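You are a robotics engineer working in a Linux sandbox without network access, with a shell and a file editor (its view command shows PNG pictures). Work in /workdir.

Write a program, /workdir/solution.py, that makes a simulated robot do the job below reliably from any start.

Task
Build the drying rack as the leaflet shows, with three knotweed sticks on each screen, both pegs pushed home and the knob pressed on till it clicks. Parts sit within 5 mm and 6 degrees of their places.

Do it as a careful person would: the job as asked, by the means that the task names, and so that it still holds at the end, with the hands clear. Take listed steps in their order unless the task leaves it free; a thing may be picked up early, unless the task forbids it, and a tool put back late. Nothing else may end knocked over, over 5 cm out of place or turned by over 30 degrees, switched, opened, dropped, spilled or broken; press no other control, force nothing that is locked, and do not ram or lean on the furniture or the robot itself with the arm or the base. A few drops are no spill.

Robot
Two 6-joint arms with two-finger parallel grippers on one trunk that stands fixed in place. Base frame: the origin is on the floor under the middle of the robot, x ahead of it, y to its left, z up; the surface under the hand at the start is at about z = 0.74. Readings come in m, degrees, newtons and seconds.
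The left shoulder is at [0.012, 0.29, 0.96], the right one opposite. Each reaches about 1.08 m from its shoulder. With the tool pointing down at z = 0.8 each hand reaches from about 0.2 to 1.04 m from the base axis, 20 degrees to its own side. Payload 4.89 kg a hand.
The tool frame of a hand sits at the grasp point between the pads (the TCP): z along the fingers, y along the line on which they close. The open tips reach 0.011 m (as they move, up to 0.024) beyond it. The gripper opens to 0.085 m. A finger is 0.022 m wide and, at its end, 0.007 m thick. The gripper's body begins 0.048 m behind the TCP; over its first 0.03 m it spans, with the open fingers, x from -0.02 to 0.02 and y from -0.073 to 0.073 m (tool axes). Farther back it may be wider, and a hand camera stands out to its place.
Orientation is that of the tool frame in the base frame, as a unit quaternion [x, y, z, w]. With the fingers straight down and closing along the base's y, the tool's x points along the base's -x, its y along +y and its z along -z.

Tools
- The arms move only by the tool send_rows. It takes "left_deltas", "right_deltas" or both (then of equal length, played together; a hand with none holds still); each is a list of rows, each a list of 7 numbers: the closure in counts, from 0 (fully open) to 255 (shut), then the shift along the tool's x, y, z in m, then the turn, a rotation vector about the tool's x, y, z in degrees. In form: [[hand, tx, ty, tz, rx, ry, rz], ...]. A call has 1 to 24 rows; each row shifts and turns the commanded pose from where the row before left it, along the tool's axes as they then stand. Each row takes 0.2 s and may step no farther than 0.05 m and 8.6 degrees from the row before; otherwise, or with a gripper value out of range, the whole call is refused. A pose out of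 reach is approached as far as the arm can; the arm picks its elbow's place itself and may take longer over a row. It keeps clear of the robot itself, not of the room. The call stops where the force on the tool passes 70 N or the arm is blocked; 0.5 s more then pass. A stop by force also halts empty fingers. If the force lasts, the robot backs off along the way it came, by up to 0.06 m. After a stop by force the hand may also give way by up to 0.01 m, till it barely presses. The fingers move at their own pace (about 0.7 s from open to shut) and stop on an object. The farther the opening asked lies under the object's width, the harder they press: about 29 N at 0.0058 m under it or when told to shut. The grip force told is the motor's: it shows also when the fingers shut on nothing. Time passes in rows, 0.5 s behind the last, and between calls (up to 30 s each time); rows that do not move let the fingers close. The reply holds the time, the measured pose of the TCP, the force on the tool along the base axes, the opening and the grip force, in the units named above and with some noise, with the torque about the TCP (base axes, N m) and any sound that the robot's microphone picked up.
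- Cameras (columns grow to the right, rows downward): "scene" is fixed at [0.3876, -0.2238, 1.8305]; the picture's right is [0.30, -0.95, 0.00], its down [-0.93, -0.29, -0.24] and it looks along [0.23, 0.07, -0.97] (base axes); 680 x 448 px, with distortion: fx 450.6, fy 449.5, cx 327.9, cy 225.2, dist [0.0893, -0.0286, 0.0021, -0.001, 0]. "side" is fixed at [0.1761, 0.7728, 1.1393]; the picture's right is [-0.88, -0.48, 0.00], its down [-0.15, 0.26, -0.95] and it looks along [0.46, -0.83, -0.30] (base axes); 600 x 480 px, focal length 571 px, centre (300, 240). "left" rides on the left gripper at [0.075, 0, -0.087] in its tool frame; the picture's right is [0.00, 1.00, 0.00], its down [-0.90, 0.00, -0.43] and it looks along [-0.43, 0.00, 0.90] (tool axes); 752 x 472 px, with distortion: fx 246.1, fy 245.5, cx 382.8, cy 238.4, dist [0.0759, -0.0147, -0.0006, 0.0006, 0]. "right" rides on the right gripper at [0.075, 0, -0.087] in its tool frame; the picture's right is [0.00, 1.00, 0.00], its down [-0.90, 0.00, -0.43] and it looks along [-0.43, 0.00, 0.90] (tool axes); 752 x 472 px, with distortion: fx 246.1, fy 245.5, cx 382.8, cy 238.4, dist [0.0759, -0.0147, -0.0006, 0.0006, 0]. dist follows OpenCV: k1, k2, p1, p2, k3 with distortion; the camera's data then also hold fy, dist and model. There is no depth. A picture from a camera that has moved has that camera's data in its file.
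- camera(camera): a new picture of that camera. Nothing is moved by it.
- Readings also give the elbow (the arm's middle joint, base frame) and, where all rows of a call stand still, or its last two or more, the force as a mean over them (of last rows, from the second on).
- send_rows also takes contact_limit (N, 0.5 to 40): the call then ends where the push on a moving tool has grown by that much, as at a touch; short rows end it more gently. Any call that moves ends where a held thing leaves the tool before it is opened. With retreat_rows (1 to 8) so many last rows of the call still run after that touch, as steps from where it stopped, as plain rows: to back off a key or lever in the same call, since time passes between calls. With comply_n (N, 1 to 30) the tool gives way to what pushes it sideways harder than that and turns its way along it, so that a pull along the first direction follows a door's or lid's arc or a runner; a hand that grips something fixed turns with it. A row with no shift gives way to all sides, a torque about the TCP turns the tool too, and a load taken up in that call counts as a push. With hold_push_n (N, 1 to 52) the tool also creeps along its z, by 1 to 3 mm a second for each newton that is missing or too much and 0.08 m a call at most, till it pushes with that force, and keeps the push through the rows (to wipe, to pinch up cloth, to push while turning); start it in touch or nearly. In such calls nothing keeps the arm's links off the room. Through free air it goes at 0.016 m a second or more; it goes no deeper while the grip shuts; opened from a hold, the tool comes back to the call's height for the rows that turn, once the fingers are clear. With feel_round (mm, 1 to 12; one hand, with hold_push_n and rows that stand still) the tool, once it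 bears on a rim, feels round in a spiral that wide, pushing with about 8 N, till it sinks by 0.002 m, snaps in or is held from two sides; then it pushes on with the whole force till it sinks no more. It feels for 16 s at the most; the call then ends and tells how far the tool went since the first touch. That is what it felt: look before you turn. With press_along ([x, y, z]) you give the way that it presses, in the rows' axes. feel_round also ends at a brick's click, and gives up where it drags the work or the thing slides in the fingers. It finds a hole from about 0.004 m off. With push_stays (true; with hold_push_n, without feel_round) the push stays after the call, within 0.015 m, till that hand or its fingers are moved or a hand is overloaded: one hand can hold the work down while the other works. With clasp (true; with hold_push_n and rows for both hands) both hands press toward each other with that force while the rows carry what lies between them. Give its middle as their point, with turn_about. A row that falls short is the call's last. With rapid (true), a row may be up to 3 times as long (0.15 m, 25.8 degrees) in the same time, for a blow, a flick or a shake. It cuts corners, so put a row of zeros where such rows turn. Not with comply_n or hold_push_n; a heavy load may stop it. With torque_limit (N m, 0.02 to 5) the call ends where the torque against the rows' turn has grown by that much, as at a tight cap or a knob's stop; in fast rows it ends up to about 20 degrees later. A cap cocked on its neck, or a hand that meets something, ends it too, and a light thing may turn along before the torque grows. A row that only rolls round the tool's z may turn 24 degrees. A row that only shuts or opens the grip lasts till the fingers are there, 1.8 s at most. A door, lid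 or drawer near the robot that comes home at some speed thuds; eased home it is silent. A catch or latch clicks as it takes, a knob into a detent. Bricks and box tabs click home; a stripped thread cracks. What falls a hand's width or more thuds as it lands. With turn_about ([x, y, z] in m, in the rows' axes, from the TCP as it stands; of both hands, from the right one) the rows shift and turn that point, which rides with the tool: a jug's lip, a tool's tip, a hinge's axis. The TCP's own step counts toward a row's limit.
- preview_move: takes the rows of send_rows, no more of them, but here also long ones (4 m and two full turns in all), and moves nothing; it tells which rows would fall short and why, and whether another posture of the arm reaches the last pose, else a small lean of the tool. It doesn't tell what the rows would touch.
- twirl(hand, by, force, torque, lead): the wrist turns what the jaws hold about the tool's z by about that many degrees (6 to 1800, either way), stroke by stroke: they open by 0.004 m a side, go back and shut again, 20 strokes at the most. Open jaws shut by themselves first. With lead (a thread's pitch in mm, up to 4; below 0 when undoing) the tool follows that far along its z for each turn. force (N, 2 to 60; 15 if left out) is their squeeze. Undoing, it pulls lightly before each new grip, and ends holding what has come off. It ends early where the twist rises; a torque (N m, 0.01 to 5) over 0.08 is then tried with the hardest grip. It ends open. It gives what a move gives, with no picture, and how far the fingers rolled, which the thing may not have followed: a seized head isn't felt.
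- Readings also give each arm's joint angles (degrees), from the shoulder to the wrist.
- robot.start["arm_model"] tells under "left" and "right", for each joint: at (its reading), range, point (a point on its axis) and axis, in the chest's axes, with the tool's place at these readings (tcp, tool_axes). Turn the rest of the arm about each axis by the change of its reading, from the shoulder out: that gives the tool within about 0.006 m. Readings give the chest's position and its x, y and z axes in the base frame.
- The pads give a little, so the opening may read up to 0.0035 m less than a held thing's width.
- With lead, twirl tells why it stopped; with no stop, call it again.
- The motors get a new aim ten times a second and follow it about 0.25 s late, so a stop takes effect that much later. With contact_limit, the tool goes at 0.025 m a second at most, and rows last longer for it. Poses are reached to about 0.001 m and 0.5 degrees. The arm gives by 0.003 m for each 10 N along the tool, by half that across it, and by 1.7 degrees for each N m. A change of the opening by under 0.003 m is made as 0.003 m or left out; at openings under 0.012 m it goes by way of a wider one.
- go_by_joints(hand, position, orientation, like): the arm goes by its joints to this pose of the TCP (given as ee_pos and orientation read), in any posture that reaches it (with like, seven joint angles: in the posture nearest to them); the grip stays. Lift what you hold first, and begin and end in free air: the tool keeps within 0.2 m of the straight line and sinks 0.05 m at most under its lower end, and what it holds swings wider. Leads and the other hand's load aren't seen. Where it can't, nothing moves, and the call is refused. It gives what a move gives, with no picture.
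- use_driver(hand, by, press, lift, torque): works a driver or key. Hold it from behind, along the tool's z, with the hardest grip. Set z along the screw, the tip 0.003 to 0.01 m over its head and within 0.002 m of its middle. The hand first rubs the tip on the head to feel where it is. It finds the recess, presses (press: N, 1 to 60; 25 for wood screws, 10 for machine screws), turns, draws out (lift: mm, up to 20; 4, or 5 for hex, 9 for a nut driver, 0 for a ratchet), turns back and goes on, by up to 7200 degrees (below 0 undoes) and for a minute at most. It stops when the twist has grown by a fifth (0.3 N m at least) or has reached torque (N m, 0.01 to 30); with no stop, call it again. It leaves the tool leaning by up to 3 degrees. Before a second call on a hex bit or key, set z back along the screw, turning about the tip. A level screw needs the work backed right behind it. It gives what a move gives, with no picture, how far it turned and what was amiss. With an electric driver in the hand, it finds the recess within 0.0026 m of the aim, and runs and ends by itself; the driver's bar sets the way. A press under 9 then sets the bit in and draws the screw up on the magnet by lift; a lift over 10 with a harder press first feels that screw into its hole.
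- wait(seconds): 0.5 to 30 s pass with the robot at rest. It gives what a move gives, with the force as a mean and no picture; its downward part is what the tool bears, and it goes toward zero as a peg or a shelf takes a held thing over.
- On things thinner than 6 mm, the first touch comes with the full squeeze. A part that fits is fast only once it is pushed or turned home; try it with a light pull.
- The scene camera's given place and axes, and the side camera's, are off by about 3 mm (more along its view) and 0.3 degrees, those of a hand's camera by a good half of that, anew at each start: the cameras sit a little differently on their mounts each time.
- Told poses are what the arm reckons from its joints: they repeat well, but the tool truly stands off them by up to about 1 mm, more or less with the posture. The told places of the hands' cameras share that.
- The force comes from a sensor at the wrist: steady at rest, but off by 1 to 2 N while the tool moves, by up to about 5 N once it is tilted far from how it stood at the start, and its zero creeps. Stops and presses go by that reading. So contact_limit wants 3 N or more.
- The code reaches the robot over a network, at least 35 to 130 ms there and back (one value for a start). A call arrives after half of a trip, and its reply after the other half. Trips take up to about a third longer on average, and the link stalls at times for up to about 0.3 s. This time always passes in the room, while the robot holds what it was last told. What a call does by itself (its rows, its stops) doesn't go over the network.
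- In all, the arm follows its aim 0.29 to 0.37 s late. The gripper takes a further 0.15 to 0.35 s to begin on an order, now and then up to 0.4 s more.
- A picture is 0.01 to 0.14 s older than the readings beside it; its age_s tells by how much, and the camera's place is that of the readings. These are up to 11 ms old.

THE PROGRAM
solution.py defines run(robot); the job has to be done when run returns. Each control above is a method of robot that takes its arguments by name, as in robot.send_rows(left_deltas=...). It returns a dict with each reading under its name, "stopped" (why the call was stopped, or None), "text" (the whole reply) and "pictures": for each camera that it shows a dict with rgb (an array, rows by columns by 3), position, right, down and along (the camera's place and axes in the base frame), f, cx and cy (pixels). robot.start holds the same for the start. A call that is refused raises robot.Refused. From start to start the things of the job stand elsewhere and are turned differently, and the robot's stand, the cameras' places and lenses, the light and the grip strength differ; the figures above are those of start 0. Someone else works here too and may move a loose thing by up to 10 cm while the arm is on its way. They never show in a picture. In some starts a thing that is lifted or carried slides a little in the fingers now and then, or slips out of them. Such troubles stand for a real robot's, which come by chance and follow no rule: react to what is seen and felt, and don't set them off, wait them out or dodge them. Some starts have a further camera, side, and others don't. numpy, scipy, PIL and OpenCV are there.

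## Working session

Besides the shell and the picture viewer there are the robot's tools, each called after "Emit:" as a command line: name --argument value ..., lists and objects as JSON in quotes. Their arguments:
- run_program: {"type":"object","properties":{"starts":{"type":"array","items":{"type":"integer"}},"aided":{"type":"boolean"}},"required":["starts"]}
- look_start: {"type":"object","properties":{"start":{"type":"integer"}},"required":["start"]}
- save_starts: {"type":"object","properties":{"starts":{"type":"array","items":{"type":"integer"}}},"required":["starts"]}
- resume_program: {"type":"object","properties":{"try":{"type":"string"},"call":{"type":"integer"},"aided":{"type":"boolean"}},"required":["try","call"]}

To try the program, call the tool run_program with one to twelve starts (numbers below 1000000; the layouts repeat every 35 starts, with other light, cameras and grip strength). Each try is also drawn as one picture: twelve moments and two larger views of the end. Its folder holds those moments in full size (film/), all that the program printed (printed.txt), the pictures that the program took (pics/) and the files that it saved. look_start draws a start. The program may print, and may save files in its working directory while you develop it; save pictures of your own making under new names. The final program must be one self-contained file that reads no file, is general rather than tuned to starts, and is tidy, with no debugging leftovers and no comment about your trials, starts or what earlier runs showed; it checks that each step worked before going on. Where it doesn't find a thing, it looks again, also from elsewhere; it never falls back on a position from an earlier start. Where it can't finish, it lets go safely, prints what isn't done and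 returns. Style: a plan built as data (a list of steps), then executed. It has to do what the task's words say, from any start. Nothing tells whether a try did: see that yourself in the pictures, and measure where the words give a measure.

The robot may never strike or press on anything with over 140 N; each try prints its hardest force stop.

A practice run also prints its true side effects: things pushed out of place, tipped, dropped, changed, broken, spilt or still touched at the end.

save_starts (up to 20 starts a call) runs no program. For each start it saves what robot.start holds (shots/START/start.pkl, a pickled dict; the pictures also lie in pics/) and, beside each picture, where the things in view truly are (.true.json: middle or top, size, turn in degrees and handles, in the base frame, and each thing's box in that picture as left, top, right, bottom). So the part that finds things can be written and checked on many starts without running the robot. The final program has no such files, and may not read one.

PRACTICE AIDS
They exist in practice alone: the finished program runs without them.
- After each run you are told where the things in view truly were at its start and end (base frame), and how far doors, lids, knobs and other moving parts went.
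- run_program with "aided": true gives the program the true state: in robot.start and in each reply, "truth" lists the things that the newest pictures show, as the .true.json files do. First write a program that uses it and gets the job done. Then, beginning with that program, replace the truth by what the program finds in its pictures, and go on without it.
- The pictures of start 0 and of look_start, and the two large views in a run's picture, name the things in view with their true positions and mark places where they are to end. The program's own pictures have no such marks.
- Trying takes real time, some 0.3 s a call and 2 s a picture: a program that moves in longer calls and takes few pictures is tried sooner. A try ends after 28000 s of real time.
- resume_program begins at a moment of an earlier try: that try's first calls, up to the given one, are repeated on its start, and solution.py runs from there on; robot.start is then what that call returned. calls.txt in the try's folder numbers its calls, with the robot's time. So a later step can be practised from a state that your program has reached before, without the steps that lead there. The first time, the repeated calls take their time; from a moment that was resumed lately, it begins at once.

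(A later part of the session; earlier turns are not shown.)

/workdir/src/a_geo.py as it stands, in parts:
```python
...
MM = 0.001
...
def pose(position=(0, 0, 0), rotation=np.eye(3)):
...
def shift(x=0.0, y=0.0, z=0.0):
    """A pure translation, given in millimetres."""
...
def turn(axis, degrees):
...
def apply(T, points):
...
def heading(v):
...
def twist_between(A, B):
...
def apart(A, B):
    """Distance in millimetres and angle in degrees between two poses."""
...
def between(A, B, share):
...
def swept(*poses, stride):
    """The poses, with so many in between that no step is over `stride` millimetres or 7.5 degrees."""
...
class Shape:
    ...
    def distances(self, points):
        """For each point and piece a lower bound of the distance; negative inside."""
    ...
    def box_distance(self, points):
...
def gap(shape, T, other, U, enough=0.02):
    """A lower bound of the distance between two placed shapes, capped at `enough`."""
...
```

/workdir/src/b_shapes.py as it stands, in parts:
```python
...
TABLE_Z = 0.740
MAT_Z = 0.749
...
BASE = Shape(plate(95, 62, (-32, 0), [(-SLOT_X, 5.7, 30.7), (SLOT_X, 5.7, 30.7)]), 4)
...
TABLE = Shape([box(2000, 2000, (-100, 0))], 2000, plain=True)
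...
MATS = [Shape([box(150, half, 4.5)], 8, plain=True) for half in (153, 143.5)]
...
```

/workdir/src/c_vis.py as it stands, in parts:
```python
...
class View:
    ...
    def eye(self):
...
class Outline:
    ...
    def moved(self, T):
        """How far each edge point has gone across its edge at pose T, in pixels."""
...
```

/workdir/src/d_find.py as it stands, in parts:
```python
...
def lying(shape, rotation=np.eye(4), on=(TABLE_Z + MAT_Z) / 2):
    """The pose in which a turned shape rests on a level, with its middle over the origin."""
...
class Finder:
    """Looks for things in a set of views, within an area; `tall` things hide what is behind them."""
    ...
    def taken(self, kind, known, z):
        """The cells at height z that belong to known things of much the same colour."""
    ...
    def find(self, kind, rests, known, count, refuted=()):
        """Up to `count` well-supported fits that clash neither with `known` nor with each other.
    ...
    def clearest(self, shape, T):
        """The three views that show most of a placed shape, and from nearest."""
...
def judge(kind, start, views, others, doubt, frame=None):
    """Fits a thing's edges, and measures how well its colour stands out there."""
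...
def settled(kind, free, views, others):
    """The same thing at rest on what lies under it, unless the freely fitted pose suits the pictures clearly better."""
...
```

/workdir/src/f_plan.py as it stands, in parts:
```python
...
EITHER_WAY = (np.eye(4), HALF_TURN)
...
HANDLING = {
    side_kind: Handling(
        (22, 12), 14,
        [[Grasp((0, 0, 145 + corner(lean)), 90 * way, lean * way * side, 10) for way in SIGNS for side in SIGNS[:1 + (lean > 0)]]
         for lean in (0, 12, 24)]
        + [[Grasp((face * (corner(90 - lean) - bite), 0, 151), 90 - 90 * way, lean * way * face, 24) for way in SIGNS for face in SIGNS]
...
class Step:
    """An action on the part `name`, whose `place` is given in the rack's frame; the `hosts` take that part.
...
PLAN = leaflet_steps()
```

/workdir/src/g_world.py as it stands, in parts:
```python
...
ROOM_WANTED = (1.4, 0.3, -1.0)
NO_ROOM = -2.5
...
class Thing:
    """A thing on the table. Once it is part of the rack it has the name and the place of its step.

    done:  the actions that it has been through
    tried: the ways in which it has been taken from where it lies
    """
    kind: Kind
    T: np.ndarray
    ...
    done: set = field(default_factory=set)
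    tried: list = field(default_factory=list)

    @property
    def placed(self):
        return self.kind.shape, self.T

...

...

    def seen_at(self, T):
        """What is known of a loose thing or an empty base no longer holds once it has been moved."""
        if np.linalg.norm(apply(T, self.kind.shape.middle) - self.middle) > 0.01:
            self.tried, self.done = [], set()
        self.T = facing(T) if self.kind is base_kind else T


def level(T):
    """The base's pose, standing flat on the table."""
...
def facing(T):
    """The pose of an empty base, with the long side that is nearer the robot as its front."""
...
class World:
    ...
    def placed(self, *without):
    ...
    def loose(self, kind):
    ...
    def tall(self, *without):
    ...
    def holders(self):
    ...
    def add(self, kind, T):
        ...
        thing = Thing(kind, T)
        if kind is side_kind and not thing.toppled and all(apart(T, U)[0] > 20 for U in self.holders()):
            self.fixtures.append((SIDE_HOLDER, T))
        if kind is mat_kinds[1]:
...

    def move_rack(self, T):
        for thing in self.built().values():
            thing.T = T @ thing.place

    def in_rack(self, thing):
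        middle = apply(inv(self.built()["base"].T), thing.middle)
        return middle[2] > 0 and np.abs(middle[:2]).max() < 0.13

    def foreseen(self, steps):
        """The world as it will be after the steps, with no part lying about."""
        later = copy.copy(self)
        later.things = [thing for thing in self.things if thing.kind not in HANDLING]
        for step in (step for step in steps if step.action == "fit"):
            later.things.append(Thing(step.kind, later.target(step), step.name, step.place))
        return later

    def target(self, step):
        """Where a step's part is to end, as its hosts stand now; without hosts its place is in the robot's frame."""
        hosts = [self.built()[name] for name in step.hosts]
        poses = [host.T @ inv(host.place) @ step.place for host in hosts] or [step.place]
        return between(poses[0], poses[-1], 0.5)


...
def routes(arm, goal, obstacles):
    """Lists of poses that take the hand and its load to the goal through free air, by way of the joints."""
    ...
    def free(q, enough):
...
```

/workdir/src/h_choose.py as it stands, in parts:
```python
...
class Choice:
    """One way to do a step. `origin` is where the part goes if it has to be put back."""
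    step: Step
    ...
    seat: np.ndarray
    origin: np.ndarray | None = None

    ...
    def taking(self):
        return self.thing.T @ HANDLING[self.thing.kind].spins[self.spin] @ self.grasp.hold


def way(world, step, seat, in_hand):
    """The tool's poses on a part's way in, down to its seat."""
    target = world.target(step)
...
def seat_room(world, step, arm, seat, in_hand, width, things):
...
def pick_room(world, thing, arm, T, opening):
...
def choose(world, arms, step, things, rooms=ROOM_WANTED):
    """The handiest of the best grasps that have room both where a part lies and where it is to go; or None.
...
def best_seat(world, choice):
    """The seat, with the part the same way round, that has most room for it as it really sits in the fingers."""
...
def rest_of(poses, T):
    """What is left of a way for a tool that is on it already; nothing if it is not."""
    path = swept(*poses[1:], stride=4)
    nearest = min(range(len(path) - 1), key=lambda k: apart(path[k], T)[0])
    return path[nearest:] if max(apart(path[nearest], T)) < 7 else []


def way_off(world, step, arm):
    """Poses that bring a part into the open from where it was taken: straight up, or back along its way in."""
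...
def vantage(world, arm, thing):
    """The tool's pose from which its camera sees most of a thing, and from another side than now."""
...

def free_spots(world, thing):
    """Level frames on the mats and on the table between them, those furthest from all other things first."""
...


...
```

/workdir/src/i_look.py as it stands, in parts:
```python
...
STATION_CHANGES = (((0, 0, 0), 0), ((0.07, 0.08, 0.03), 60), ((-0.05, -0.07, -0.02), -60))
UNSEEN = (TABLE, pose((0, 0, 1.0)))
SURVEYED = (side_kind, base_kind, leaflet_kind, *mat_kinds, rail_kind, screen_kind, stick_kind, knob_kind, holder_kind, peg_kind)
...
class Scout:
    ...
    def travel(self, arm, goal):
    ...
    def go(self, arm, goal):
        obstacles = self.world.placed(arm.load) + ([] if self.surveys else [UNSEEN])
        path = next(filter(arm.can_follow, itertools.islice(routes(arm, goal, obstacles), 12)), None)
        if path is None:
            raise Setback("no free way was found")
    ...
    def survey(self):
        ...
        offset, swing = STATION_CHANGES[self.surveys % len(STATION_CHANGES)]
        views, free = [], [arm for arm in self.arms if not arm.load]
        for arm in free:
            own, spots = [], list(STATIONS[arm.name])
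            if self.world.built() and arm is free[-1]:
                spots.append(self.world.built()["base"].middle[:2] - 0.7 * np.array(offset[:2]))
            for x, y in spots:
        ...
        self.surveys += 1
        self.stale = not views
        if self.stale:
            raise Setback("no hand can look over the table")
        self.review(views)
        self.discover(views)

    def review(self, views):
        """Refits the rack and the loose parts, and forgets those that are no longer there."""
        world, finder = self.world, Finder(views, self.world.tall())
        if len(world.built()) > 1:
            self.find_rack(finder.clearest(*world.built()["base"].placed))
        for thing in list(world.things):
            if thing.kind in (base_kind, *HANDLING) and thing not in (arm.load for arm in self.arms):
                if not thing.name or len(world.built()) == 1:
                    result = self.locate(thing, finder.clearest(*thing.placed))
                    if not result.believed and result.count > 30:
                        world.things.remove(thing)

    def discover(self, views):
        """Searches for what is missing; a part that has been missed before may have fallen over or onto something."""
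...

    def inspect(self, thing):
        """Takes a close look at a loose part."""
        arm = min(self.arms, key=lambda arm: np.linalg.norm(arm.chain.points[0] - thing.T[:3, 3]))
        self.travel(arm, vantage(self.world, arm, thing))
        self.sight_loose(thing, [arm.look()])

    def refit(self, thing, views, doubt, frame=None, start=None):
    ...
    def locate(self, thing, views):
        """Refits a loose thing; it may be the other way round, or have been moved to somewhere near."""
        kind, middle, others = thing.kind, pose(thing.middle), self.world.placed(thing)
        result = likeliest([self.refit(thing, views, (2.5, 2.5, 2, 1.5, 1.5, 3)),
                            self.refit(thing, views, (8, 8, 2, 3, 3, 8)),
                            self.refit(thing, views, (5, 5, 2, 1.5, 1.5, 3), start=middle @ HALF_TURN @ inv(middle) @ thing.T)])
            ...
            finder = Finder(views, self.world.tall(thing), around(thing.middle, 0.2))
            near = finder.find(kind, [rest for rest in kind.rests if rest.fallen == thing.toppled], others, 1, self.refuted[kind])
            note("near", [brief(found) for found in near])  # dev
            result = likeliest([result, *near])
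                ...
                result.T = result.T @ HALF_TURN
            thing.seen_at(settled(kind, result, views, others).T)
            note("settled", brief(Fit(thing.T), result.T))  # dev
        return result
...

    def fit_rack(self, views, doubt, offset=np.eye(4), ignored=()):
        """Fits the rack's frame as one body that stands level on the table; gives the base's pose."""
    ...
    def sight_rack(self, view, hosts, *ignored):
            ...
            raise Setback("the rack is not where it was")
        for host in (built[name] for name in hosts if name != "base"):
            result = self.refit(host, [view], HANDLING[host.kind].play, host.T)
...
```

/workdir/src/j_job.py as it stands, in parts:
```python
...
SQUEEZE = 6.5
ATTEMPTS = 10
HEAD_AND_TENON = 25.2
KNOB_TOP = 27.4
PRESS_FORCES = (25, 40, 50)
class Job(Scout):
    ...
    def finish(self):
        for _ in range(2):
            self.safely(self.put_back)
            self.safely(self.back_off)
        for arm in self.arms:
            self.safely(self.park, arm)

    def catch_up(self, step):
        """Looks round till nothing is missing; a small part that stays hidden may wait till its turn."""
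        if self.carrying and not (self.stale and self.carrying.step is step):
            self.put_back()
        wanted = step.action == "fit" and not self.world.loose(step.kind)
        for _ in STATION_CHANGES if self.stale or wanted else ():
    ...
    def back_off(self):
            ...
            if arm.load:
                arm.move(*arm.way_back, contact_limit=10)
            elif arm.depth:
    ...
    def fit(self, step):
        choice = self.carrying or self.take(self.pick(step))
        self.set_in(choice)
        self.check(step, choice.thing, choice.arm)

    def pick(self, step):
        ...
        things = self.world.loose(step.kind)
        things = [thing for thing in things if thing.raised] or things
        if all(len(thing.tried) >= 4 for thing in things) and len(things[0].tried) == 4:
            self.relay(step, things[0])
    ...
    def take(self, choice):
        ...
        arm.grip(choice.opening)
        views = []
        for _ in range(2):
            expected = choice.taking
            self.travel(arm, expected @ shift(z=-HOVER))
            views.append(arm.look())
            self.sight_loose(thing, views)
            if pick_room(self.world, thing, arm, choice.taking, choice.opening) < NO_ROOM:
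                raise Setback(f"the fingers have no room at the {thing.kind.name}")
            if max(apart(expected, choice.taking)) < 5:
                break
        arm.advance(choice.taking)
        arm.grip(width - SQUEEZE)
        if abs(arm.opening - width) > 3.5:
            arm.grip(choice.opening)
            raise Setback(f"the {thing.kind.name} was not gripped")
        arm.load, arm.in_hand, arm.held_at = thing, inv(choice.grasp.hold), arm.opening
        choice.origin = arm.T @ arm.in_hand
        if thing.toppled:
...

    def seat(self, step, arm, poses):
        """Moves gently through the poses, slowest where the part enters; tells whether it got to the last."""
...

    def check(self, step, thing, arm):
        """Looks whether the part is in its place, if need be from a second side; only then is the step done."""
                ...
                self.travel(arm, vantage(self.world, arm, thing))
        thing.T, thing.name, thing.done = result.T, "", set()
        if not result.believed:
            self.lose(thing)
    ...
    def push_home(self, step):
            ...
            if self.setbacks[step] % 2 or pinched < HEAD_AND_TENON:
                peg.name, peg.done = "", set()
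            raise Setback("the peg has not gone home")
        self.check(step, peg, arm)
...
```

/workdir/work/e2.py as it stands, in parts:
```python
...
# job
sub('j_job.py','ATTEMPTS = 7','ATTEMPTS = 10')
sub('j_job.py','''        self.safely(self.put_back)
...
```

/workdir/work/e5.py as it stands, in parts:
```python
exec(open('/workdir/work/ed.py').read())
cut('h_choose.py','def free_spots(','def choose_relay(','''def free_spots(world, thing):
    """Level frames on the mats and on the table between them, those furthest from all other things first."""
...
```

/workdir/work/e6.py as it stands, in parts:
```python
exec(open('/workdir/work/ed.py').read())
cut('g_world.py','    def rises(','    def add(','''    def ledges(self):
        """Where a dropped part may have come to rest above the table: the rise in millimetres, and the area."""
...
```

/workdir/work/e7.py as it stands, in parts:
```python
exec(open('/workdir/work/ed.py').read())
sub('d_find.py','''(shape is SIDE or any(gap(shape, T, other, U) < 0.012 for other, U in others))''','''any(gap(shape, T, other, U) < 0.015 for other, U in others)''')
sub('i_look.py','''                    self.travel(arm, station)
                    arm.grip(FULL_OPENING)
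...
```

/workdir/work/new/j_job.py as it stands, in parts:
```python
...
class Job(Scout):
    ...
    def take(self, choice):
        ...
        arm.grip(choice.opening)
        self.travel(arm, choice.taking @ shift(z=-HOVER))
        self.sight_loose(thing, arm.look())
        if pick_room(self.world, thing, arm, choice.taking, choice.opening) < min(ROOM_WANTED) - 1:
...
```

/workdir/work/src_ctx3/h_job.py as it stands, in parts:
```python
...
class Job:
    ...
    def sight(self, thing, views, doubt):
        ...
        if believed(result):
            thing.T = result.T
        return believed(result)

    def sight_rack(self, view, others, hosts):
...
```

View /workdir/work/m.png

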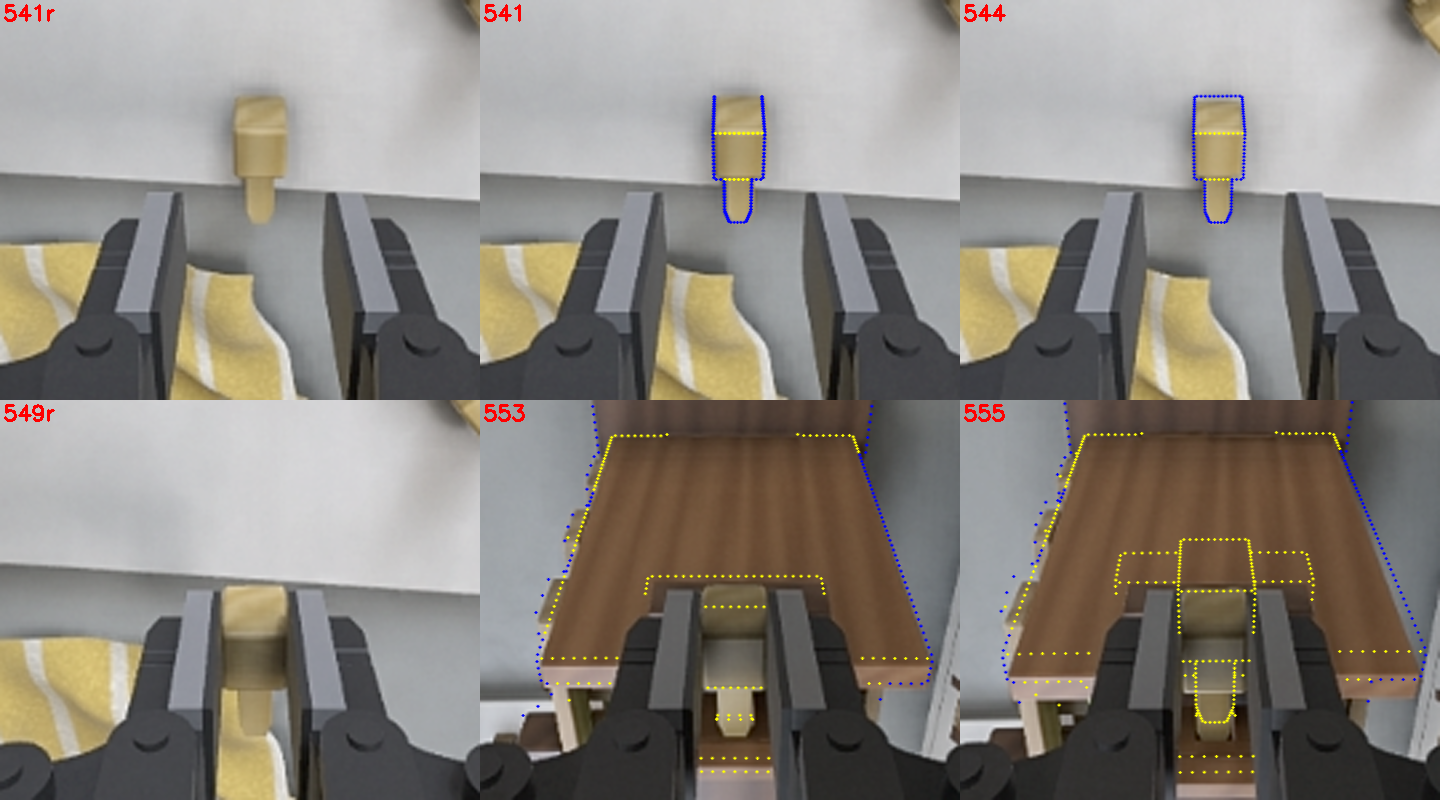

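```bash
cd /workdir; cat > work/x1.py <<'E'
exec(open('/workdir/work/dev.py').read())
A=records('028_start203'); r=A[541]; v=rview(r); w=rworld(r)
for t in w.things:
    if not t.name: print(t.kind.name, show(t.T))
peg=min(w.loose(peg_kind),key=lambda t:np.linalg.norm(t.T[:2,3]-(0.518,0.293)))
others=w.placed(peg)
res=judge(peg_kind,peg.T,[v],others,(2.5,2.5,2,1.5,1.5,3)); print(brief(res))
_fit=fit
def fit(m,*a,**k):
    r=_fit(m,*a,**k); print('  start',show(m[0][1]),'->',brief(r)); return r
print(brief(settled(peg_kind,res,[v],others)))
E
python work/x1.py
```

```text
leaflet [762.8, -93.6, 745.3] r[-0.01, -0.03, 1.27]
mat [555.0, 158.4, 744.5] r[0.0, 0.0, -0.58]
mat [559.7, -385.3, 744.5] r[0.0, 0.0, 0.04]
knob holder [467.5, 203.6, 749.0] r[-0.03, 0.03, 0.79]
peg [518.2, 294.4, 754.0] r[-1.76, 0.65, 93.36]
peg [518.3, 294.4, 754.0] r[-1.61, 0.45, 93.37]
knob [488.3, 169.5, 761.1] r[13.61, 83.51, -13.74]
e0.65 c0.93 n110 at [517.7, 293.9, 754.4] h93.6
  start [518.1, 287.7, 762.3] r[-3.97, 3.01, 93.57] -> e0.60 c0.00 n124 at [518.2, 288.2, 762.3] h93.9
  start [518.7, 280.3, 771.6] r[-1.75, 0.65, 93.56] -> e0.49 c0.00 n126 at [518.6, 282.8, 771.6] h94.1
e0.60 c0.93 n124 at [518.2, 288.2, 762.3] h93.9
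```

```bash
cd /workdir; for r in runs/02[4-8]_start*; do grep -B2 "SETBACK.*slipped" $r/log.txt | grep -v "^--" | awk -v r=${r#runs/} '/ mv /{m=$0} /TEXT/{t=$0} /SETBACK/{print r, substr($0,1,60), "|", substr(m,1,75), "|", substr(t,1,70)}'; done | sed 's/SETBACK//; s/  */ /g'; cat runs/02[4-8]_start*/log.txt | grep SETBACK | sed -E 's/^\[[0-9]+\] SETBACK //; s/(first|second|bottom|middle|top|front|back) //g' | sort | uniq -c | sort -rn
```

```text
024_start125 [188] fit the top screen the screen has slipped out | [188] mv r 2 t 335.1 [609.2, 202.3, 827.6] err [0.1, 0.0, 0.2] 0.0 F [1. | 
024_start125 [278] fit the rail the rail has slipped out of the f | [278] mv r 18 t 491.7 [646.5, -379.0, 1001.0] err [-28.1, -222.0, 2.9] 5 | [278] TEXT heard: thud
024_start125 [303] fit the rail the rail has slipped out of the f | [303] mv r 2 t 536.4 [639.3, -432.7, 826.9] err [0.0, -0.2, 0.0] 0.11 F | [278] TEXT heard: thud
027_start147 [34] fit the first side the side has slipped out of | [34] mv r 2 t 69.5 [684.1, -539.5, 993.6] err [-0.5, 0.2, -0.4] 0.0 F [- | 
027_start158 [149] fit the middle screen the screen has slipped o | [149] mv r 2 t 255.2 [655.5, 190.1, 828.7] err [-0.0, -0.2, 0.6] 0.29 F | 
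028_start194 [34] fit the first side the side has slipped out of | [34] mv r 2 t 69.9 [587.0, -589.5, 994.1] err [0.3, 0.1, -0.1] 0.0 F [-0 | 
028_start203 [108] fit the bottom screen the screen has slipped o | [108] mv r 19 t 168.9 [361.5, 178.8, 909.8] err [-49.5, 288.0, 84.6] 0.6 | 
028_start203 [727] fit the first peg the peg has slipped out of t | [727] mv r 24 t 1195.7 [518.4, -608.3, 1121.7] err [-145.0, -541.7, 14.2 | [727] TEXT heard: thud
     10 fit the side the rack is not where it was
      9 fit the rail the fingers met something on their way
      8 fit the peg the peg is not where it was
      7 fit the stick of the screen the stick sits badly in the fingers
      7 fit the stick of the screen no stick can be taken and set in
      7 fit the side no side was found
      6 fit the side the side does not go in
      6 fit the screen the rack is not where it was
      6 fit the screen no free way was found
      5 fit the peg the peg does not go in
      4 fit the screen the screen is not where it was
      3 fit the screen the screen has slipped out of the fingers
      3 fit the rail the rail is not where it was
      2 push home the peg the peg has not gone home
      2 fit the stick of the screen the fingers met something on their way
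      2 fit the side the side has slipped out of the fingers
      2 fit the screen row 1 steps farther than a row can; nothing moved
      2 fit the rail the rail has slipped out of the fingers
      2 fit the peg the rack is not where it was
      2 fit the peg the peg was not gripped
      2 fit the peg a pose is out of reach
      1 push home the peg the peg is not in its place
      1 fit the stick of the screen the stick is not in its place
      1 fit the stick of the screen the fingers have no room at the stick
      1 fit the stick of the screen a pose is out of reach
      1 fit the side no free way was found
      1 fit the screen the screen is not in its place
      1 fit the screen stopped on the way (out of reach)
      1 fit the rail the rail was not gripped
      1 fit the peg the peg has slipped out of the fingers
      1 fit the peg stopped on the way (out of reach)
      1 fit the peg no peg can be taken and set in
      1 fit the knob the knob sits badly in the fingers
      1 fit the knob the fingers have no room at the knob
```

```bash
cd /workdir; cat > work/x2.py <<'E'
import re,glob,collections,numpy as np
S=collections.defaultdict(list)
for f in glob.glob('/workdir/runs/02[678]_start*/log.txt'):
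    if '203' in f: continue
    step=''
    for l in open(f):
        if ' STEP ' in l: step=' '.join(l.split(' STEP ')[1].split(' cpu')[0].split()[:4])
        m=re.search(r'\] rack e([\d.]+) c[\d.]+ n(\d+)',l)
        if m and int(m[2])>50: S[step].append((float(m[1]),int(m[2])))
for k,v in S.items():
    v=np.array(v); print(k.ljust(26),len(v),np.percentile(v[:,0],[0,2,10,50,90]).round(2),np.percentile(v[:,1],[0,10,50]), (v[:,0]<0.35).mean().round(2))
E
python work/x2.py; cat work/ed.py
```

```text
fit the first side         154 [0.19 0.27 0.27 0.56 0.73] [192. 194. 195.] 0.3
fit the second side        88 [0.4  0.41 0.44 0.5  0.55] [577. 577. 582.] 0.0
fit the bottom screen      84 [0.3  0.31 0.34 0.49 0.59] [ 74.  128.6 156. ] 0.14
fit the front stick        258 [0.44 0.45 0.48 0.54 0.6 ] [159. 171. 269.] 0.0
fit the middle stick       256 [0.43 0.45 0.49 0.55 0.61] [147. 189. 287.] 0.0
fit the back stick         253 [0.44 0.45 0.48 0.55 0.61] [150.  174.6 269. ] 0.0
fit the middle screen      79 [0.29 0.35 0.38 0.45 0.53] [109.  116.8 130. ] 0.01
fit the top screen         83 [0.21 0.22 0.41 0.48 0.56] [ 55.   63.2 132. ] 0.07
fit the rail               78 [0.35 0.36 0.38 0.47 0.58] [69. 78. 97.] 0.0
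fit the first peg          93 [0.29 0.3  0.34 0.51 0.58] [213.  272.6 311. ] 0.14
push home the first        53 [0.46 0.46 0.49 0.54 0.58] [684. 713. 734.] 0.0
fit the second peg         80 [0.33 0.39 0.42 0.51 0.58] [216.  254.6 308.5] 0.01
push home the second       50 [0.37 0.39 0.43 0.5  0.53] [624. 644. 656.] 0.0
fit the knob               84 [0.4  0.4  0.43 0.48 0.52] [ 92. 160. 521.] 0.0
press on the knob          54 [0.41 0.43 0.47 0.54 0.6 ] [514.  607.7 640. ] 0.0
def sub(f,a,b,n=1):
    f='/workdir/src/'+f if '/' not in f else f
    s=open(f).read(); assert s.count(a)>=1,(f,a); open(f,'w').write(s.replace(a,b) if n==0 else s.replace(a,b,n))
def cut(f,a,b,new):
    f='/workdir/src/'+f if '/' not in f else f
    s=open(f).read(); i=s.index(a); j=s.index(b,i) if b else len(s); open(f,'w').write(s[:i]+new+s[j:])
```

```bash
cd /workdir; rm -rf src_ctx7; cp -r src src_ctx7; cat > work/e1.py <<'E'
exec(open('/workdir/work/ed.py').read())
# ---- world
sub('g_world.py','''    done:  the actions that it has been through
    tried: the ways in which it has been taken from where it lies
''','''    done:   the actions that it has been through
    tried:  the ways in which it has been taken from where it lies
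    misfit: whether it has been found not to sit in its place
''')
sub('g_world.py','''    tried: list = field(default_factory=list)

''','''    tried: list = field(default_factory=list)
    misfit: bool = False

''')
sub('g_world.py','''    def seen_at(self, T):
        """What is known of a loose thing or an empty base no longer holds once it has been moved."""
        if np.linalg.norm(apply(T, self.kind.shape.middle) - self.middle) > 0.01:
            self.tried, self.done = [], set()
        self.T = facing(T) if self.kind is base_kind else T
''','''    def near(self, T):
        return np.linalg.norm(apply(T, self.kind.shape.middle) - self.middle) < 0.01

    def fills(self, T):
        """Whether it takes up much the same space as it would at pose T."""
        shape = self.kind.shape
        return shape.distances(apply(inv(T) @ self.T, shape.skeleton)).min(1).max() < 6 * MM

    def seen_at(self, T):
        """What is known of a thing no longer holds once it has been moved."""
        if not self.near(T):
            self.tried, self.done, self.misfit = [], set(), False
        self.T = T

    def come_loose(self):
        self.name, self.done, self.misfit = "", set(), True
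''')
sub('g_world.py','''        if kind is side_kind and not thing.toppled and all(apart(T, U)[0] > 20 for U in self.holders()):
''','''        if kind is side_kind and not thing.toppled and len(self.holders()) < 2 and not any(map(thing.near, self.holders())):
''')
sub('g_world.py','''    def move_rack(self, T):
        for thing in self.built().values():
''','''    def move_rack(self, T):
        self.built()["base"].seen_at(T)
        for thing in self.built().values():
''')
sub('g_world.py','''    def in_rack(self, thing):
        middle = apply(inv(self.built()["base"].T), thing.middle)
        return middle[2] > 0 and np.abs(middle[:2]).max() < 0.13
''','''    def in_rack(self, thing):
        middle = apply(inv(self.built()["base"].T), thing.middle)
        return middle[2] > 0 and np.abs(middle[:2]).max() < 0.13

    def spread(self):
        """The frame amid the two mats and the half sizes of the area that they span: there the table is sure to be."""
        mats = [thing for thing in self.things if thing.kind in mat_kinds]
        if len(mats) < 2:
            return pose((*self.built()["base"].middle[:2], MAT_Z)), np.array([0.145, 0.2])
        return pose((*(mats[0].middle + mats[1].middle)[:2] / 2, MAT_Z), mats[0].T[:3, :3]), np.array([0.145, 0.42])

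    def keeps_over_table(self, points):
        """Whether a way comes no nearer the table's front and ends than it must."""
        frame, size = self.spread()
        x, y, _ = apply(inv(frame), np.array(points)).T
        beyond = np.maximum(-x - size[0], np.abs(y) - size[1])
        return beyond.max() < max(-0.05, beyond[0], beyond[-1]) + 0.015
''')
# ---- choose
cut('h_choose.py','def free_spots(','',
'''def free_places(world, thing, lie):
    """Level frames on the mats and between them where a thing has room to lie; the most open ones first."""
    shape, others = thing.kind.shape, world.placed(thing)
    frame, size = world.spread()
    depth, width = size - 0.8 * shape.radius
    grid = itertools.product(np.linspace(-depth, depth, 13), np.linspace(-width, width, 61), [0])
    points = np.vstack([apply(frame, np.array(list(grid))), (*thing.middle[:2], MAT_Z)])
    spare = np.min([other.box_distance(apply(inv(T), points)) - 0.02 * (other is BASE)
                    for other, T in others if other not in (TABLE, *MATS)], 0)
    while spare.max() > 0.02:
        point = points[spare.argmax()]
        spare[np.linalg.norm(points - point, axis=1) < 0.03] = 0
        on_mat = any((np.abs(apply(inv(T), point)) < mat.high - 0.02)[:2].all() for mat, T in others if mat in MATS)
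        for angle in (0, 180, 90, -90, 45, -45, 135, -135):
            place = pose((*point[:2], MAT_Z if on_mat else TABLE_Z), frame[:3, :3]) @ turn(Z, angle)
            if all(gap(shape, shift(z=3) @ place @ lie, other, T) > (2 if other.plain else 8) * MM for other, T in others):
                yield place


def laying_down(kind, place, lie):
    return Step("lay down", kind.name, kind, place, (), (shift(z=55), shift(z=30)), (lie,), push=3.5, short=10)


def choose_relay(world, arms, step, thing):
    """A way to lay a thing down somewhere else, from where it can be taken for the step; or None.

    It is laid the usual way up, or at least more nearly so than now.
    """
    kind, later = thing.kind, world.foreseen(PLAN[:PLAN.index(step)])
    usual, *lies = (lying(kind.shape, pose(rotation=T[:3, :3]), on=0)
                    for rest in kind.rests if not rest.fixed for T in rest.poses)
    up = usual[2, :3]
    lies = [usual, *(lie for lie in lies if thing.T[2, :3] @ up + 0.5 < lie[2, :3] @ up < 0.5)]
    for place in itertools.islice(free_places(world, thing, usual), 32):
        for lie in lies if choose(later, arms, step, [Thing(kind, place @ usual)], ROOM_WANTED[:2]) else ():
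            choice = choose(world, arms, laying_down(kind, place, lie), [thing])
            if choice:
                return choice
    return None


def choose_return(world, choice):
    """A way to get rid of the part in hand: back where it lay or to a free place; a side goes into a holder."""
    thing, arm, origin = choice.thing, choice.arm, choice.origin
    lie = lying(thing.kind.shape, pose(rotation=origin.T[:3, :3]), on=0)
    places = free_places(world, thing, lie)
    if thing.kind is side_kind:
        lie, others = np.eye(4), [other for other in world.loose(side_kind) if other is not thing]
        places = (T @ end for T in world.holders() if not any(other.near(T) for other in others) for end in EITHER_WAY)
    own = [] if origin.raised or origin.toppled else [origin.T @ inv(lie)]
    for place in itertools.chain(own, itertools.islice(places, 48)):
        step = laying_down(thing.kind, place, lie)
        if seat_room(world, step, arm, lie, arm.in_hand, choice.grasp.width, [thing]) > NO_ROOM:
            return replace(choice, step=step, seat=lie)
    raise Setback(f"the {thing.kind.name} cannot be put down")
''')
sub('h_choose.py','''`origin` is where the part goes if it has to be put back."""''','''`origin` is the part as it lay when it was taken."""''')
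sub('h_choose.py','origin: np.ndarray | None = None','origin: Thing | None = None')
sub('h_choose.py','''    path = swept(*poses[1:], stride=4)
''','''    path = swept(*poses, stride=4)
''')
# ---- look
sub('i_look.py','''        path = next(filter(arm.can_follow, itertools.islice(routes(arm, goal, obstacles), 12)), None)
''','''        safer, any_way = itertools.tee(itertools.islice(routes(arm, goal, obstacles), 12))
        safer = (path for path in safer if arm.load and self.world.keeps_over_table(
            [apply(T @ arm.in_hand, arm.load.kind.shape.middle) for T in (arm.T, *path)]))
        path = next(filter(arm.can_follow, itertools.chain(safer if arm.load else (), any_way)), None)
''')
sub('i_look.py','if arm.load and self.world.keeps_over_table','if self.world.keeps_over_table')
sub('i_look.py','''        views, free = [], [arm for arm in self.arms if not arm.load]
        for arm in free:
            own, spots = [], list(STATIONS[arm.name])
            if self.world.built() and arm is free[-1]:
''','''        views = []
        for arm in self.arms:
            own, spots = [], list(STATIONS[arm.name])
            if self.world.built() and arm is self.arms[-1]:
''')
sub('i_look.py','''        self.stale = not views
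        if self.stale:
            raise Setback("no hand can look over the table")
        self.review(views)
        self.discover(views)
''','''        if not views:
            raise Setback("no hand can look over the table")
        self.review(views)
        self.discover(views)
        self.stale = False
''')
cut('i_look.py','    def review(','    def discover(','''    def review(self, views):
        """Refits the rack and the loose parts, and forgets those that are no longer there."""
        world, finder = self.world, Finder(views, self.world.tall())
        if world.built() and not self.find_rack(finder.clearest(*world.built()["base"].placed)) and len(world.built()) == 1:
            self.lose(world.built()["base"])
        for thing in list(world.things):
            if thing.kind in HANDLING and thing in world.loose(thing.kind):
                result = self.locate(thing, finder.clearest(*thing.placed))
                if not result.believed and result.count > 30:
                    self.lose(thing)

''')
sub('i_look.py','''    def inspect(self, thing):
        """Takes a close look at a loose part."""
        arm = min(self.arms, key=lambda arm: np.linalg.norm(arm.chain.points[0] - thing.T[:3, 3]))
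        self.travel(arm, vantage(self.world, arm, thing))
        self.sight_loose(thing, [arm.look()])
''','''    def face(self, thing):
        """Brings the nearer hand's camera before a thing; gives that arm."""
        arm = min(self.arms, key=lambda arm: np.linalg.norm(arm.chain.points[0] - thing.middle))
        self.travel(arm, vantage(self.world, arm, thing))
        return arm

    def inspect(self, thing):
        self.sight_loose(thing, [self.face(thing).look()])
''')
sub('i_look.py','''        kind, middle, others = thing.kind, pose(thing.middle), self.world.placed(thing)
''','''        kind, middle = thing.kind, pose(thing.middle)
''')
sub('i_look.py','self.refit(thing, views, (8, 8, 2, 3, 3, 8)),','self.refit(thing, views, (8, 8, 6 if thing.raised else 2, 3, 3, 8)),')
sub('i_look.py','''            near = finder.find(kind, [rest for rest in kind.rests if rest.fallen == thing.toppled], others, 1, self.refuted[kind])
''','''            rests = [rest for rest in kind.rests if rest.fallen == thing.toppled]
            near = finder.find(kind, rests, self.world.placed(thing), 1, self.refuted[kind])
''')
sub('i_look.py','''            thing.seen_at(settled(kind, result, views, others).T)
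''','''            for double in self.world.loose(kind):
                if double is not thing and double.near(result.T):
                    self.lose(double)
            thing.seen_at(settled(kind, result, views, self.world.placed(thing)).T)
''')
cut('i_look.py','    def fit_rack(','        for host in (built','''    def find_rack(self, views, *ignored):
        """Fits the rack's frame as one body standing on the table, and searches round about if it shows poorly.

        Tells whether it is where the world now has it, as far as the views show.
        """
        world, base = self.world, self.world.built()["base"]
        frame = [base, *(thing for thing in world.built().values() if thing.kind in (side_kind, rail_kind))]
        others, plain = world.placed(*frame, *ignored), 0.33 if frame[1:] else 0.45
        world.move_rack(level(base.T))

        def fitted(offset, doubt):
            return fit([(thing.kind.shape, shift(*offset) @ thing.T) for thing in frame], views, others, doubt)

        best = fitted((0, 0), (2, 2, 0.4, 0.1, 0.1, 1))
        note("rack", brief(best, base.T))  # dev
        if best.count < 50:
            return True
        for offset in RACK_SHIFTS if best.edges < plain else ():
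            other = fitted(offset, (8, 8, 0.4, 0.1, 0.1, 4))
            if other.edges > max(best.edges + 0.1, 0.36) and other.count > 90:
                best = other
                note("rack search", brief(best, base.T))  # dev
            if best.edges > 0.5:
                break
        if best.edges > 0.25:
            world.move_rack(level(best.T))
        return best.edges > 0.25 or best.count < 100

    def sight_rack(self, view, hosts, *ignored):
        """Refits the rack as a whole, then the parts that are to take the next one."""
        if not self.find_rack([view], *ignored):
            self.stale = True
            raise Setback("the rack is not where it was")
        built = self.world.built()
''')
sub('i_look.py','UNSEEN = (','RACK_SHIFTS = sorted(itertools.product(range(-90, 91, 30), repeat=2), key=np.linalg.norm)\nUNSEEN = (')
# ---- job
sub('j_job.py','''        for _ in range(2):
            self.safely(self.put_back)
            self.safely(self.back_off)
        for arm in self.arms:
''','''        for release in (self.put_back, self.put_back, self.put_down):
            self.safely(release)
            self.safely(self.back_off)
        for arm in self.arms:
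''')
sub('j_job.py','''        if self.carrying and not (self.stale and self.carrying.step is step):
            self.put_back()
''','''        self.put_back()
''')
sub('j_job.py','''        choice = self.carrying or self.take(self.pick(step))
        self.set_in(choice)
        self.check(step, choice.thing, choice.arm)
''','''        """A part that has dropped into its place only needs to be checked."""
        for thing in self.world.loose(step.kind):
            if thing.fills(self.world.target(step)) and not thing.misfit:
                return self.check(step, thing, self.face(thing))
        choice = self.take(self.pick(step))
        self.set_in(choice)
        return self.check(step, choice.thing, choice.arm)
''')
sub('j_job.py','''        things = [thing for thing in things if thing.raised] or things
''','''        things = [thing for thing in things if thing.raised or self.world.in_rack(thing)] or things
''')
cut('j_job.py','        views = []\n        for _ in range(2):','        arm.advance(choice.taking)','''        views = []
        for _ in range(2):
            expected = choice.taking
            self.travel(arm, expected @ shift(z=-HOVER))
            views.append(arm.look())
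            self.sight_loose(thing, views)
            if thing.raised and len(views) == 1:
                self.travel(arm, vantage(self.world, arm, thing))
                views.append(arm.look())
                self.sight_loose(thing, views)
            if pick_room(self.world, thing, arm, choice.taking, choice.opening) < NO_ROOM:
                raise Setback(f"the fingers have no room at the {thing.kind.name}")
            if max(apart(arm.T, choice.taking @ shift(z=-HOVER))) < 5:
                break
''')
sub('j_job.py','''            expected = choice.taking
            self.travel(arm, expected @ shift(z=-HOVER))
''','''            self.travel(arm, choice.taking @ shift(z=-HOVER))
''')
cut('j_job.py','        choice.origin = arm.T @ arm.in_hand','    def seat(','''        choice.origin, thing.misfit = Thing(thing.kind, arm.T @ arm.in_hand), False
        self.carrying = choice
        return choice

    def set_in(self, choice):
        """Brings the part to its seat, trying a little aside where it is blocked, and lets it go."""
        step, arm, world = choice.step, choice.arm, self.world
        rest = rest_of(choice.way(world)[1:], arm.T) if arm.depth else []
        if not (rest and self.seat(choice, rest)):
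            if arm.depth:
                arm.move(*(arm.way_back or way_off(world, step, arm)))
                self.sight_load(arm, arm.look(), 1.2)
                choice.seat = best_seat(world, choice)
            for nudge in step.nudges:
                self.line_up(choice)
                *ahead, last = choice.way(world)[1:]
                ahead = [pose(world.target(step)[:3, :3] @ nudge) @ T for T in ahead]
                if not arm.move(ahead[0], contact_limit=step.push) and self.seat(choice, [*ahead, last]):
                    break
                arm.move(*choice.way(world)[-2:0:-1] if ... else ())
            else:
                self.stale = True
                raise Setback(f"the {step.kind.name} does not go in")
        self.let_go(arm, step.way_out)

''')
E
python work/e1.py; grep -n "way(" src/*.py
```

```text
src/h_choose.py:24:def way(world, step, seat, in_hand):
src/h_choose.py:41:    poses = way(world, step, seat, in_hand)
src/j_job.py:158:        rest = rest_of(choice.way(world)[1:], arm.T) if arm.depth else []
src/j_job.py:166:                *ahead, last = choice.way(world)[1:]
src/j_job.py:170:                arm.move(*choice.way(world)[-2:0:-1] if ... else ())
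src/j_job.py:178:        arm.way_back, arm.depth = way(self.world, step, self.carrying.seat, arm.in_hand)[-2::-1], step.way_out
```

```bash
cd /workdir; cat > work/e2.py <<'E'
exec(open('/workdir/work/ed.py').read())
cut('j_job.py','    def set_in(','    def check(','''    def set_in(self, choice):
        """Brings the part to its seat, trying a little aside where it is blocked, and lets it go."""
        step, arm, world = choice.step, choice.arm, self.world
        rest = rest_of(choice.way(world)[1:], arm.T) if arm.depth else []
        if not (rest and self.seat(choice, rest)):
            if arm.depth:
                self.withdraw(arm, *(arm.way_back or way_off(world, step, arm)))
                self.sight_load(arm, arm.look(), 1.2)
                choice.seat = best_seat(world, choice)
            for nudge in step.nudges:
                self.line_up(choice)
                *ahead, last = choice.way(world)[1:]
                ahead = [pose(world.target(step)[:3, :3] @ nudge) @ T for T in ahead]
                if not arm.move(ahead[0], contact_limit=step.push) and self.seat(choice, [*ahead, last]):
                    break
            else:
                self.stale = True
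                raise Setback(f"the {step.kind.name} does not go in")
        self.let_go(arm, step.way_out)

    def withdraw(self, arm, *poses):
        arm.move(*poses)
        arm.way_back, arm.depth = [], 0

    def line_up(self, choice):
        """Brings the part right before its place, looking at both; from afar again if either turns out to have shifted."""
        step, arm, world = choice.step, choice.arm, self.world
        near = bool(arm.way_back)
        for _ in range(6):
            outer, inner, *_ = choice.way(world)
            if near:
                poses, limit = [*arm.way_back[:-2], inner], PULL if arm.way_back else step.push
                arm.way_back, arm.depth = [outer], step.way_out
                if arm.move(*poses, stride=3, contact_limit=limit):
                    raise Setback(f"the {step.kind.name} has met something")
            else:
                self.withdraw(arm, *arm.way_back)
                self.travel(arm, outer)
            view = arm.look()
            self.sight_load(arm, view, 0.5)
            if step.hosts:
                self.sight_rack(view, step.hosts, choice.thing)
            choice.seat = best_seat(world, choice)
            on_way = bool(rest_of(choice.way(world), arm.T))
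            if near and on_way:
                return
            near = on_way
        raise Setback(f"the {step.kind.name} cannot be lined up")

    def seat(self, choice, poses):
        """Moves gently through the poses, slowest where the part enters; tells whether it got to the last."""
        step, arm = choice.step, choice.arm
        mouth = between(poses[0], poses[1], min(1, 8 / max(apart(*poses[:2])[0], 1)))
        arm.move(*swept(poses[0], mouth, stride=2.1)[1:], *poses[1:], contact_limit=step.push)
        note("seated", (twist_between(poses[-1], arm.T) * 1000).round(1))  # dev
        short = apart(arm.T, poses[-1])[0]
        outer, inner, *further, _ = choice.way(self.world)
        arm.way_back = [*(T for T in further[::-1] if apart(T, poses[-1])[0] > short), inner, outer]
        arm.depth = step.way_out
        return short < step.short

    def let_go(self, arm, way_out):
        arm.load.T, opening = arm.T @ arm.in_hand, self.carrying.grasp.width + HANDLING[arm.load.kind].release
        arm.load = self.carrying = None
        arm.grip(opening)
        self.withdraw(arm, arm.T @ shift(z=-way_out))

    def put_back(self):
        if self.carrying:
            self.set_in(choose_return(self.world, self.carrying))

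    def put_down(self):
        """The last resort for a part in hand: straight down onto whatever is there."""
        if self.carrying:
            arm = self.carrying.arm
            arm.move(pose((0, 0, TABLE_Z - arm.T[2, 3])) @ arm.T, contact_limit=4)
            self.let_go(arm, HOVER)

''')
sub('j_job.py','''        thing.T, thing.name, thing.done = result.T, "", set()
''','''        thing.T = result.T
        thing.come_loose()
''')
sub('j_job.py','''                peg.name, peg.done = "", set()
''','''                peg.come_loose()
''')
sub('j_job.py','ATTEMPTS = 10\n','ATTEMPTS = 10\nPULL = 12\n')
sub('j_job.py','arm.move(*arm.way_back, contact_limit=10)','arm.move(*arm.way_back, contact_limit=PULL)')
sub('h_choose.py','''spins[self.spin] @ self.grasp.hold
''','''spins[self.spin] @ self.grasp.hold

    def way(self, world):
        return way(world, self.step, self.seat, self.arm.in_hand)
''')
sub('j_job.py','''        if not (rest and self.seat(choice, rest)):
            if arm.depth:
                self.withdraw(arm, *(arm.way_back or way_off(world, step, arm)))
''','''        if not (rest and self.seat(choice, rest)):
            if arm.depth and not arm.way_back:
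                self.withdraw(arm, *way_off(world, step, arm))
''')
E
python work/e2.py; sed -n 1,30p src/j_job.py | head -5; python work/build.py
```

```text
# ---------------------------------------------------------------------------
# Carrying out the plan
# ---------------------------------------------------------------------------
built 2225 lines dev
```

```bash
cd /workdir; python - <<'E'
exec(open('/workdir/work/ed.py').read())
sub('j_job.py','if arm.move(*poses, stride=3, contact_limit=limit):','if arm.move(*poses, contact_limit=limit):')
E
cat > work/x3.py <<'E'
exec(open('/workdir/work/dev.py').read())
note=lambda *a:None
rng=np.random.default_rng(0)
stat=Counter()
for run in sorted(glob.glob('/workdir/runs/02[78]_start*'))[int(sys.argv[1])::2]:
    run=run.split('/')[-1]; A=records(run); job=job_at(f'/workdir/runs/{run}/state_0.pkl'); out=[]; n=Counter()
    for c,r in A.items():
        a=r['arms'][r['arm']=='right']; w=rworld(r); b=w.built()
        if a['load'] is None or len(b)>3 or 'base' not in b: continue
        load=w.things[a['load']]
        if load.kind not in (side_kind,screen_kind): continue
        if np.linalg.norm((r['T']@a['in_hand'])[:2,3]-b['base'].T[:2,3])>(0.08 if load.kind is side_kind else 0.15): continue
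        n[len(b)]+=1
        if n[len(b)]>1: continue
        v=rview(r); load.T=r['T']@a['in_hand']; v.blockers.append(load.placed); job.world=w
        t=time.process_time(); ok=job.find_rack([v],load); T0=b['base'].T.copy(); s=f"{len(b)}:{int(ok)} {time.process_time()-t:.1f}s"
        for k in range(3):
            ang=rng.uniform(0,6.28); d=rng.uniform(20,80)
            if k==0: ang=np.radians(heading(T0[:,0]))+np.pi*rng.integers(2)
            w.move_rack(shift(d*np.cos(ang),d*np.sin(ang))@T0)
            ok=job.find_rack([v],load); e=apart(T0,b['base'].T)[0]
            res='ok' if ok and e<2.5 else 'lost' if not ok else 'WRONG'; stat[len(b),res]+=1
            s+=f" {res}" + (f"({e:.0f})" if res=='WRONG' else '')
        out.append(s)
    print(run,' | '.join(out),flush=True)
print(sorted(stat.items()))
E
export OMP_NUM_THREADS=1 OPENBLAS_NUM_THREADS=1; (python work/x3.py 0 > work/o0.txt 2>&1 &) ; timeout 560 python work/x3.py 1 > work/o1.txt 2>&1; sleep 5; cat work/o0.txt work/o1.txt
```

```text
Traceback (most recent call last):
  File "/workdir/work/x3.py", line 15, in <module>
    v=rview(r); load.T=r['T']@a['in_hand']; v.blockers.append(load.placed); job.world=w
  File "<string>", line 52, in rview
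TypeError: 'Thing' object is not callable
Traceback (most recent call last):
  File "/workdir/work/x3.py", line 15, in <module>
    v=rview(r); load.T=r['T']@a['in_hand']; v.blockers.append(load.placed); job.world=w
  File "<string>", line 52, in rview
TypeError: 'Thing' object is not callable
```

```bash
cd /workdir; sed -i 's/load=w.things/held=w.things/; s/load\.kind/held.kind/g; s/load\.T=/held.T=/; s/load\.placed/held.placed/; s/\[v\],load)/[v],held)/g' work/x3.py
export OMP_NUM_THREADS=1 OPENBLAS_NUM_THREADS=1; (python work/x3.py 0 > work/o0.txt 2>&1 &) ; timeout 560 python work/x3.py 1 > work/o1.txt 2>&1; sleep 5; cat work/o0.txt work/o1.txt
```

```text
027_start143 1:1 0.1s ok ok ok | 2:1 0.1s ok ok ok | 3:1 0.1s ok ok ok
027_start147 1:1 0.0s ok ok ok
027_start149 1:1 0.0s ok ok ok | 2:1 0.1s ok ok ok | 3:1 0.1s ok ok ok
027_start151 1:1 0.0s ok ok ok | 2:1 0.1s ok ok ok | 3:1 0.1s ok ok ok
027_start155 1:1 0.0s ok ok ok | 2:1 0.1s ok ok ok | 3:1 0.1s ok ok ok
027_start171 1:1 0.1s ok ok ok | 2:1 0.1s ok ok ok | 3:1 0.1s ok ok ok
028_start194 1:1 0.0s ok ok ok | 2:1 0.1s ok ok ok | 3:1 0.1s ok ok ok
028_start197 1:1 0.0s ok ok ok | 2:1 0.1s ok ok ok | 3:1 0.1s WRONG(78) lost WRONG(71)
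028_start199 1:1 0.1s ok ok ok | 2:1 0.1s ok ok ok | 3:1 0.1s ok WRONG(43) ok
028_start202 1:1 0.0s ok ok ok | 2:1 0.1s ok ok ok | 3:1 0.1s ok ok ok
028_start204 1:1 0.0s ok ok ok | 2:1 0.1s ok ok ok | 3:1 0.1s ok ok ok
028_start207 1:1 0.0s ok ok ok | 2:1 0.1s ok ok ok | 3:1 0.1s ok ok ok
[((1, 'ok'), 36), ((2, 'ok'), 33), ((3, 'WRONG'), 3), ((3, 'lost'), 1), ((3, 'ok'), 29)]
027_start145 1:1 0.1s ok ok ok | 2:1 0.1s ok ok ok | 3:1 0.1s ok ok ok
027_start148 1:1 0.1s ok ok ok | 2:1 0.1s ok ok ok | 3:1 0.1s WRONG(52) WRONG(49) WRONG(76)
027_start150 1:1 0.0s ok ok ok | 2:1 0.1s ok ok ok | 3:1 0.1s ok ok ok
027_start152 1:1 0.0s ok ok ok | 2:1 0.1s ok ok ok | 3:1 0.1s ok ok ok
027_start158 1:1 0.0s ok ok ok | 2:1 0.1s ok ok ok | 3:1 0.1s ok ok ok
027_start173 1:1 0.0s ok ok ok | 2:1 0.1s ok ok ok | 3:1 0.1s ok ok ok
028_start196 1:1 2.8s ok ok ok
028_start198 1:1 0.0s ok ok ok | 2:1 0.1s ok ok ok | 3:1 0.1s ok ok ok
028_start201 1:1 0.0s ok ok ok | 2:1 0.1s ok ok ok | 3:1 0.1s ok ok ok
028_start203 1:1 0.0s ok ok ok | 2:1 0.1s ok ok ok | 3:1 0.1s ok ok ok
028_start205 1:1 0.0s ok ok ok | 2:1 0.1s ok ok ok | 3:1 0.1s ok ok ok
028_start209 1:1 0.0s ok ok ok | 2:1 0.1s ok ok ok | 3:1 0.1s ok ok ok
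[((1, 'ok'), 36), ((2, 'ok'), 33), ((3, 'WRONG'), 3), ((3, 'ok'), 30)]
```

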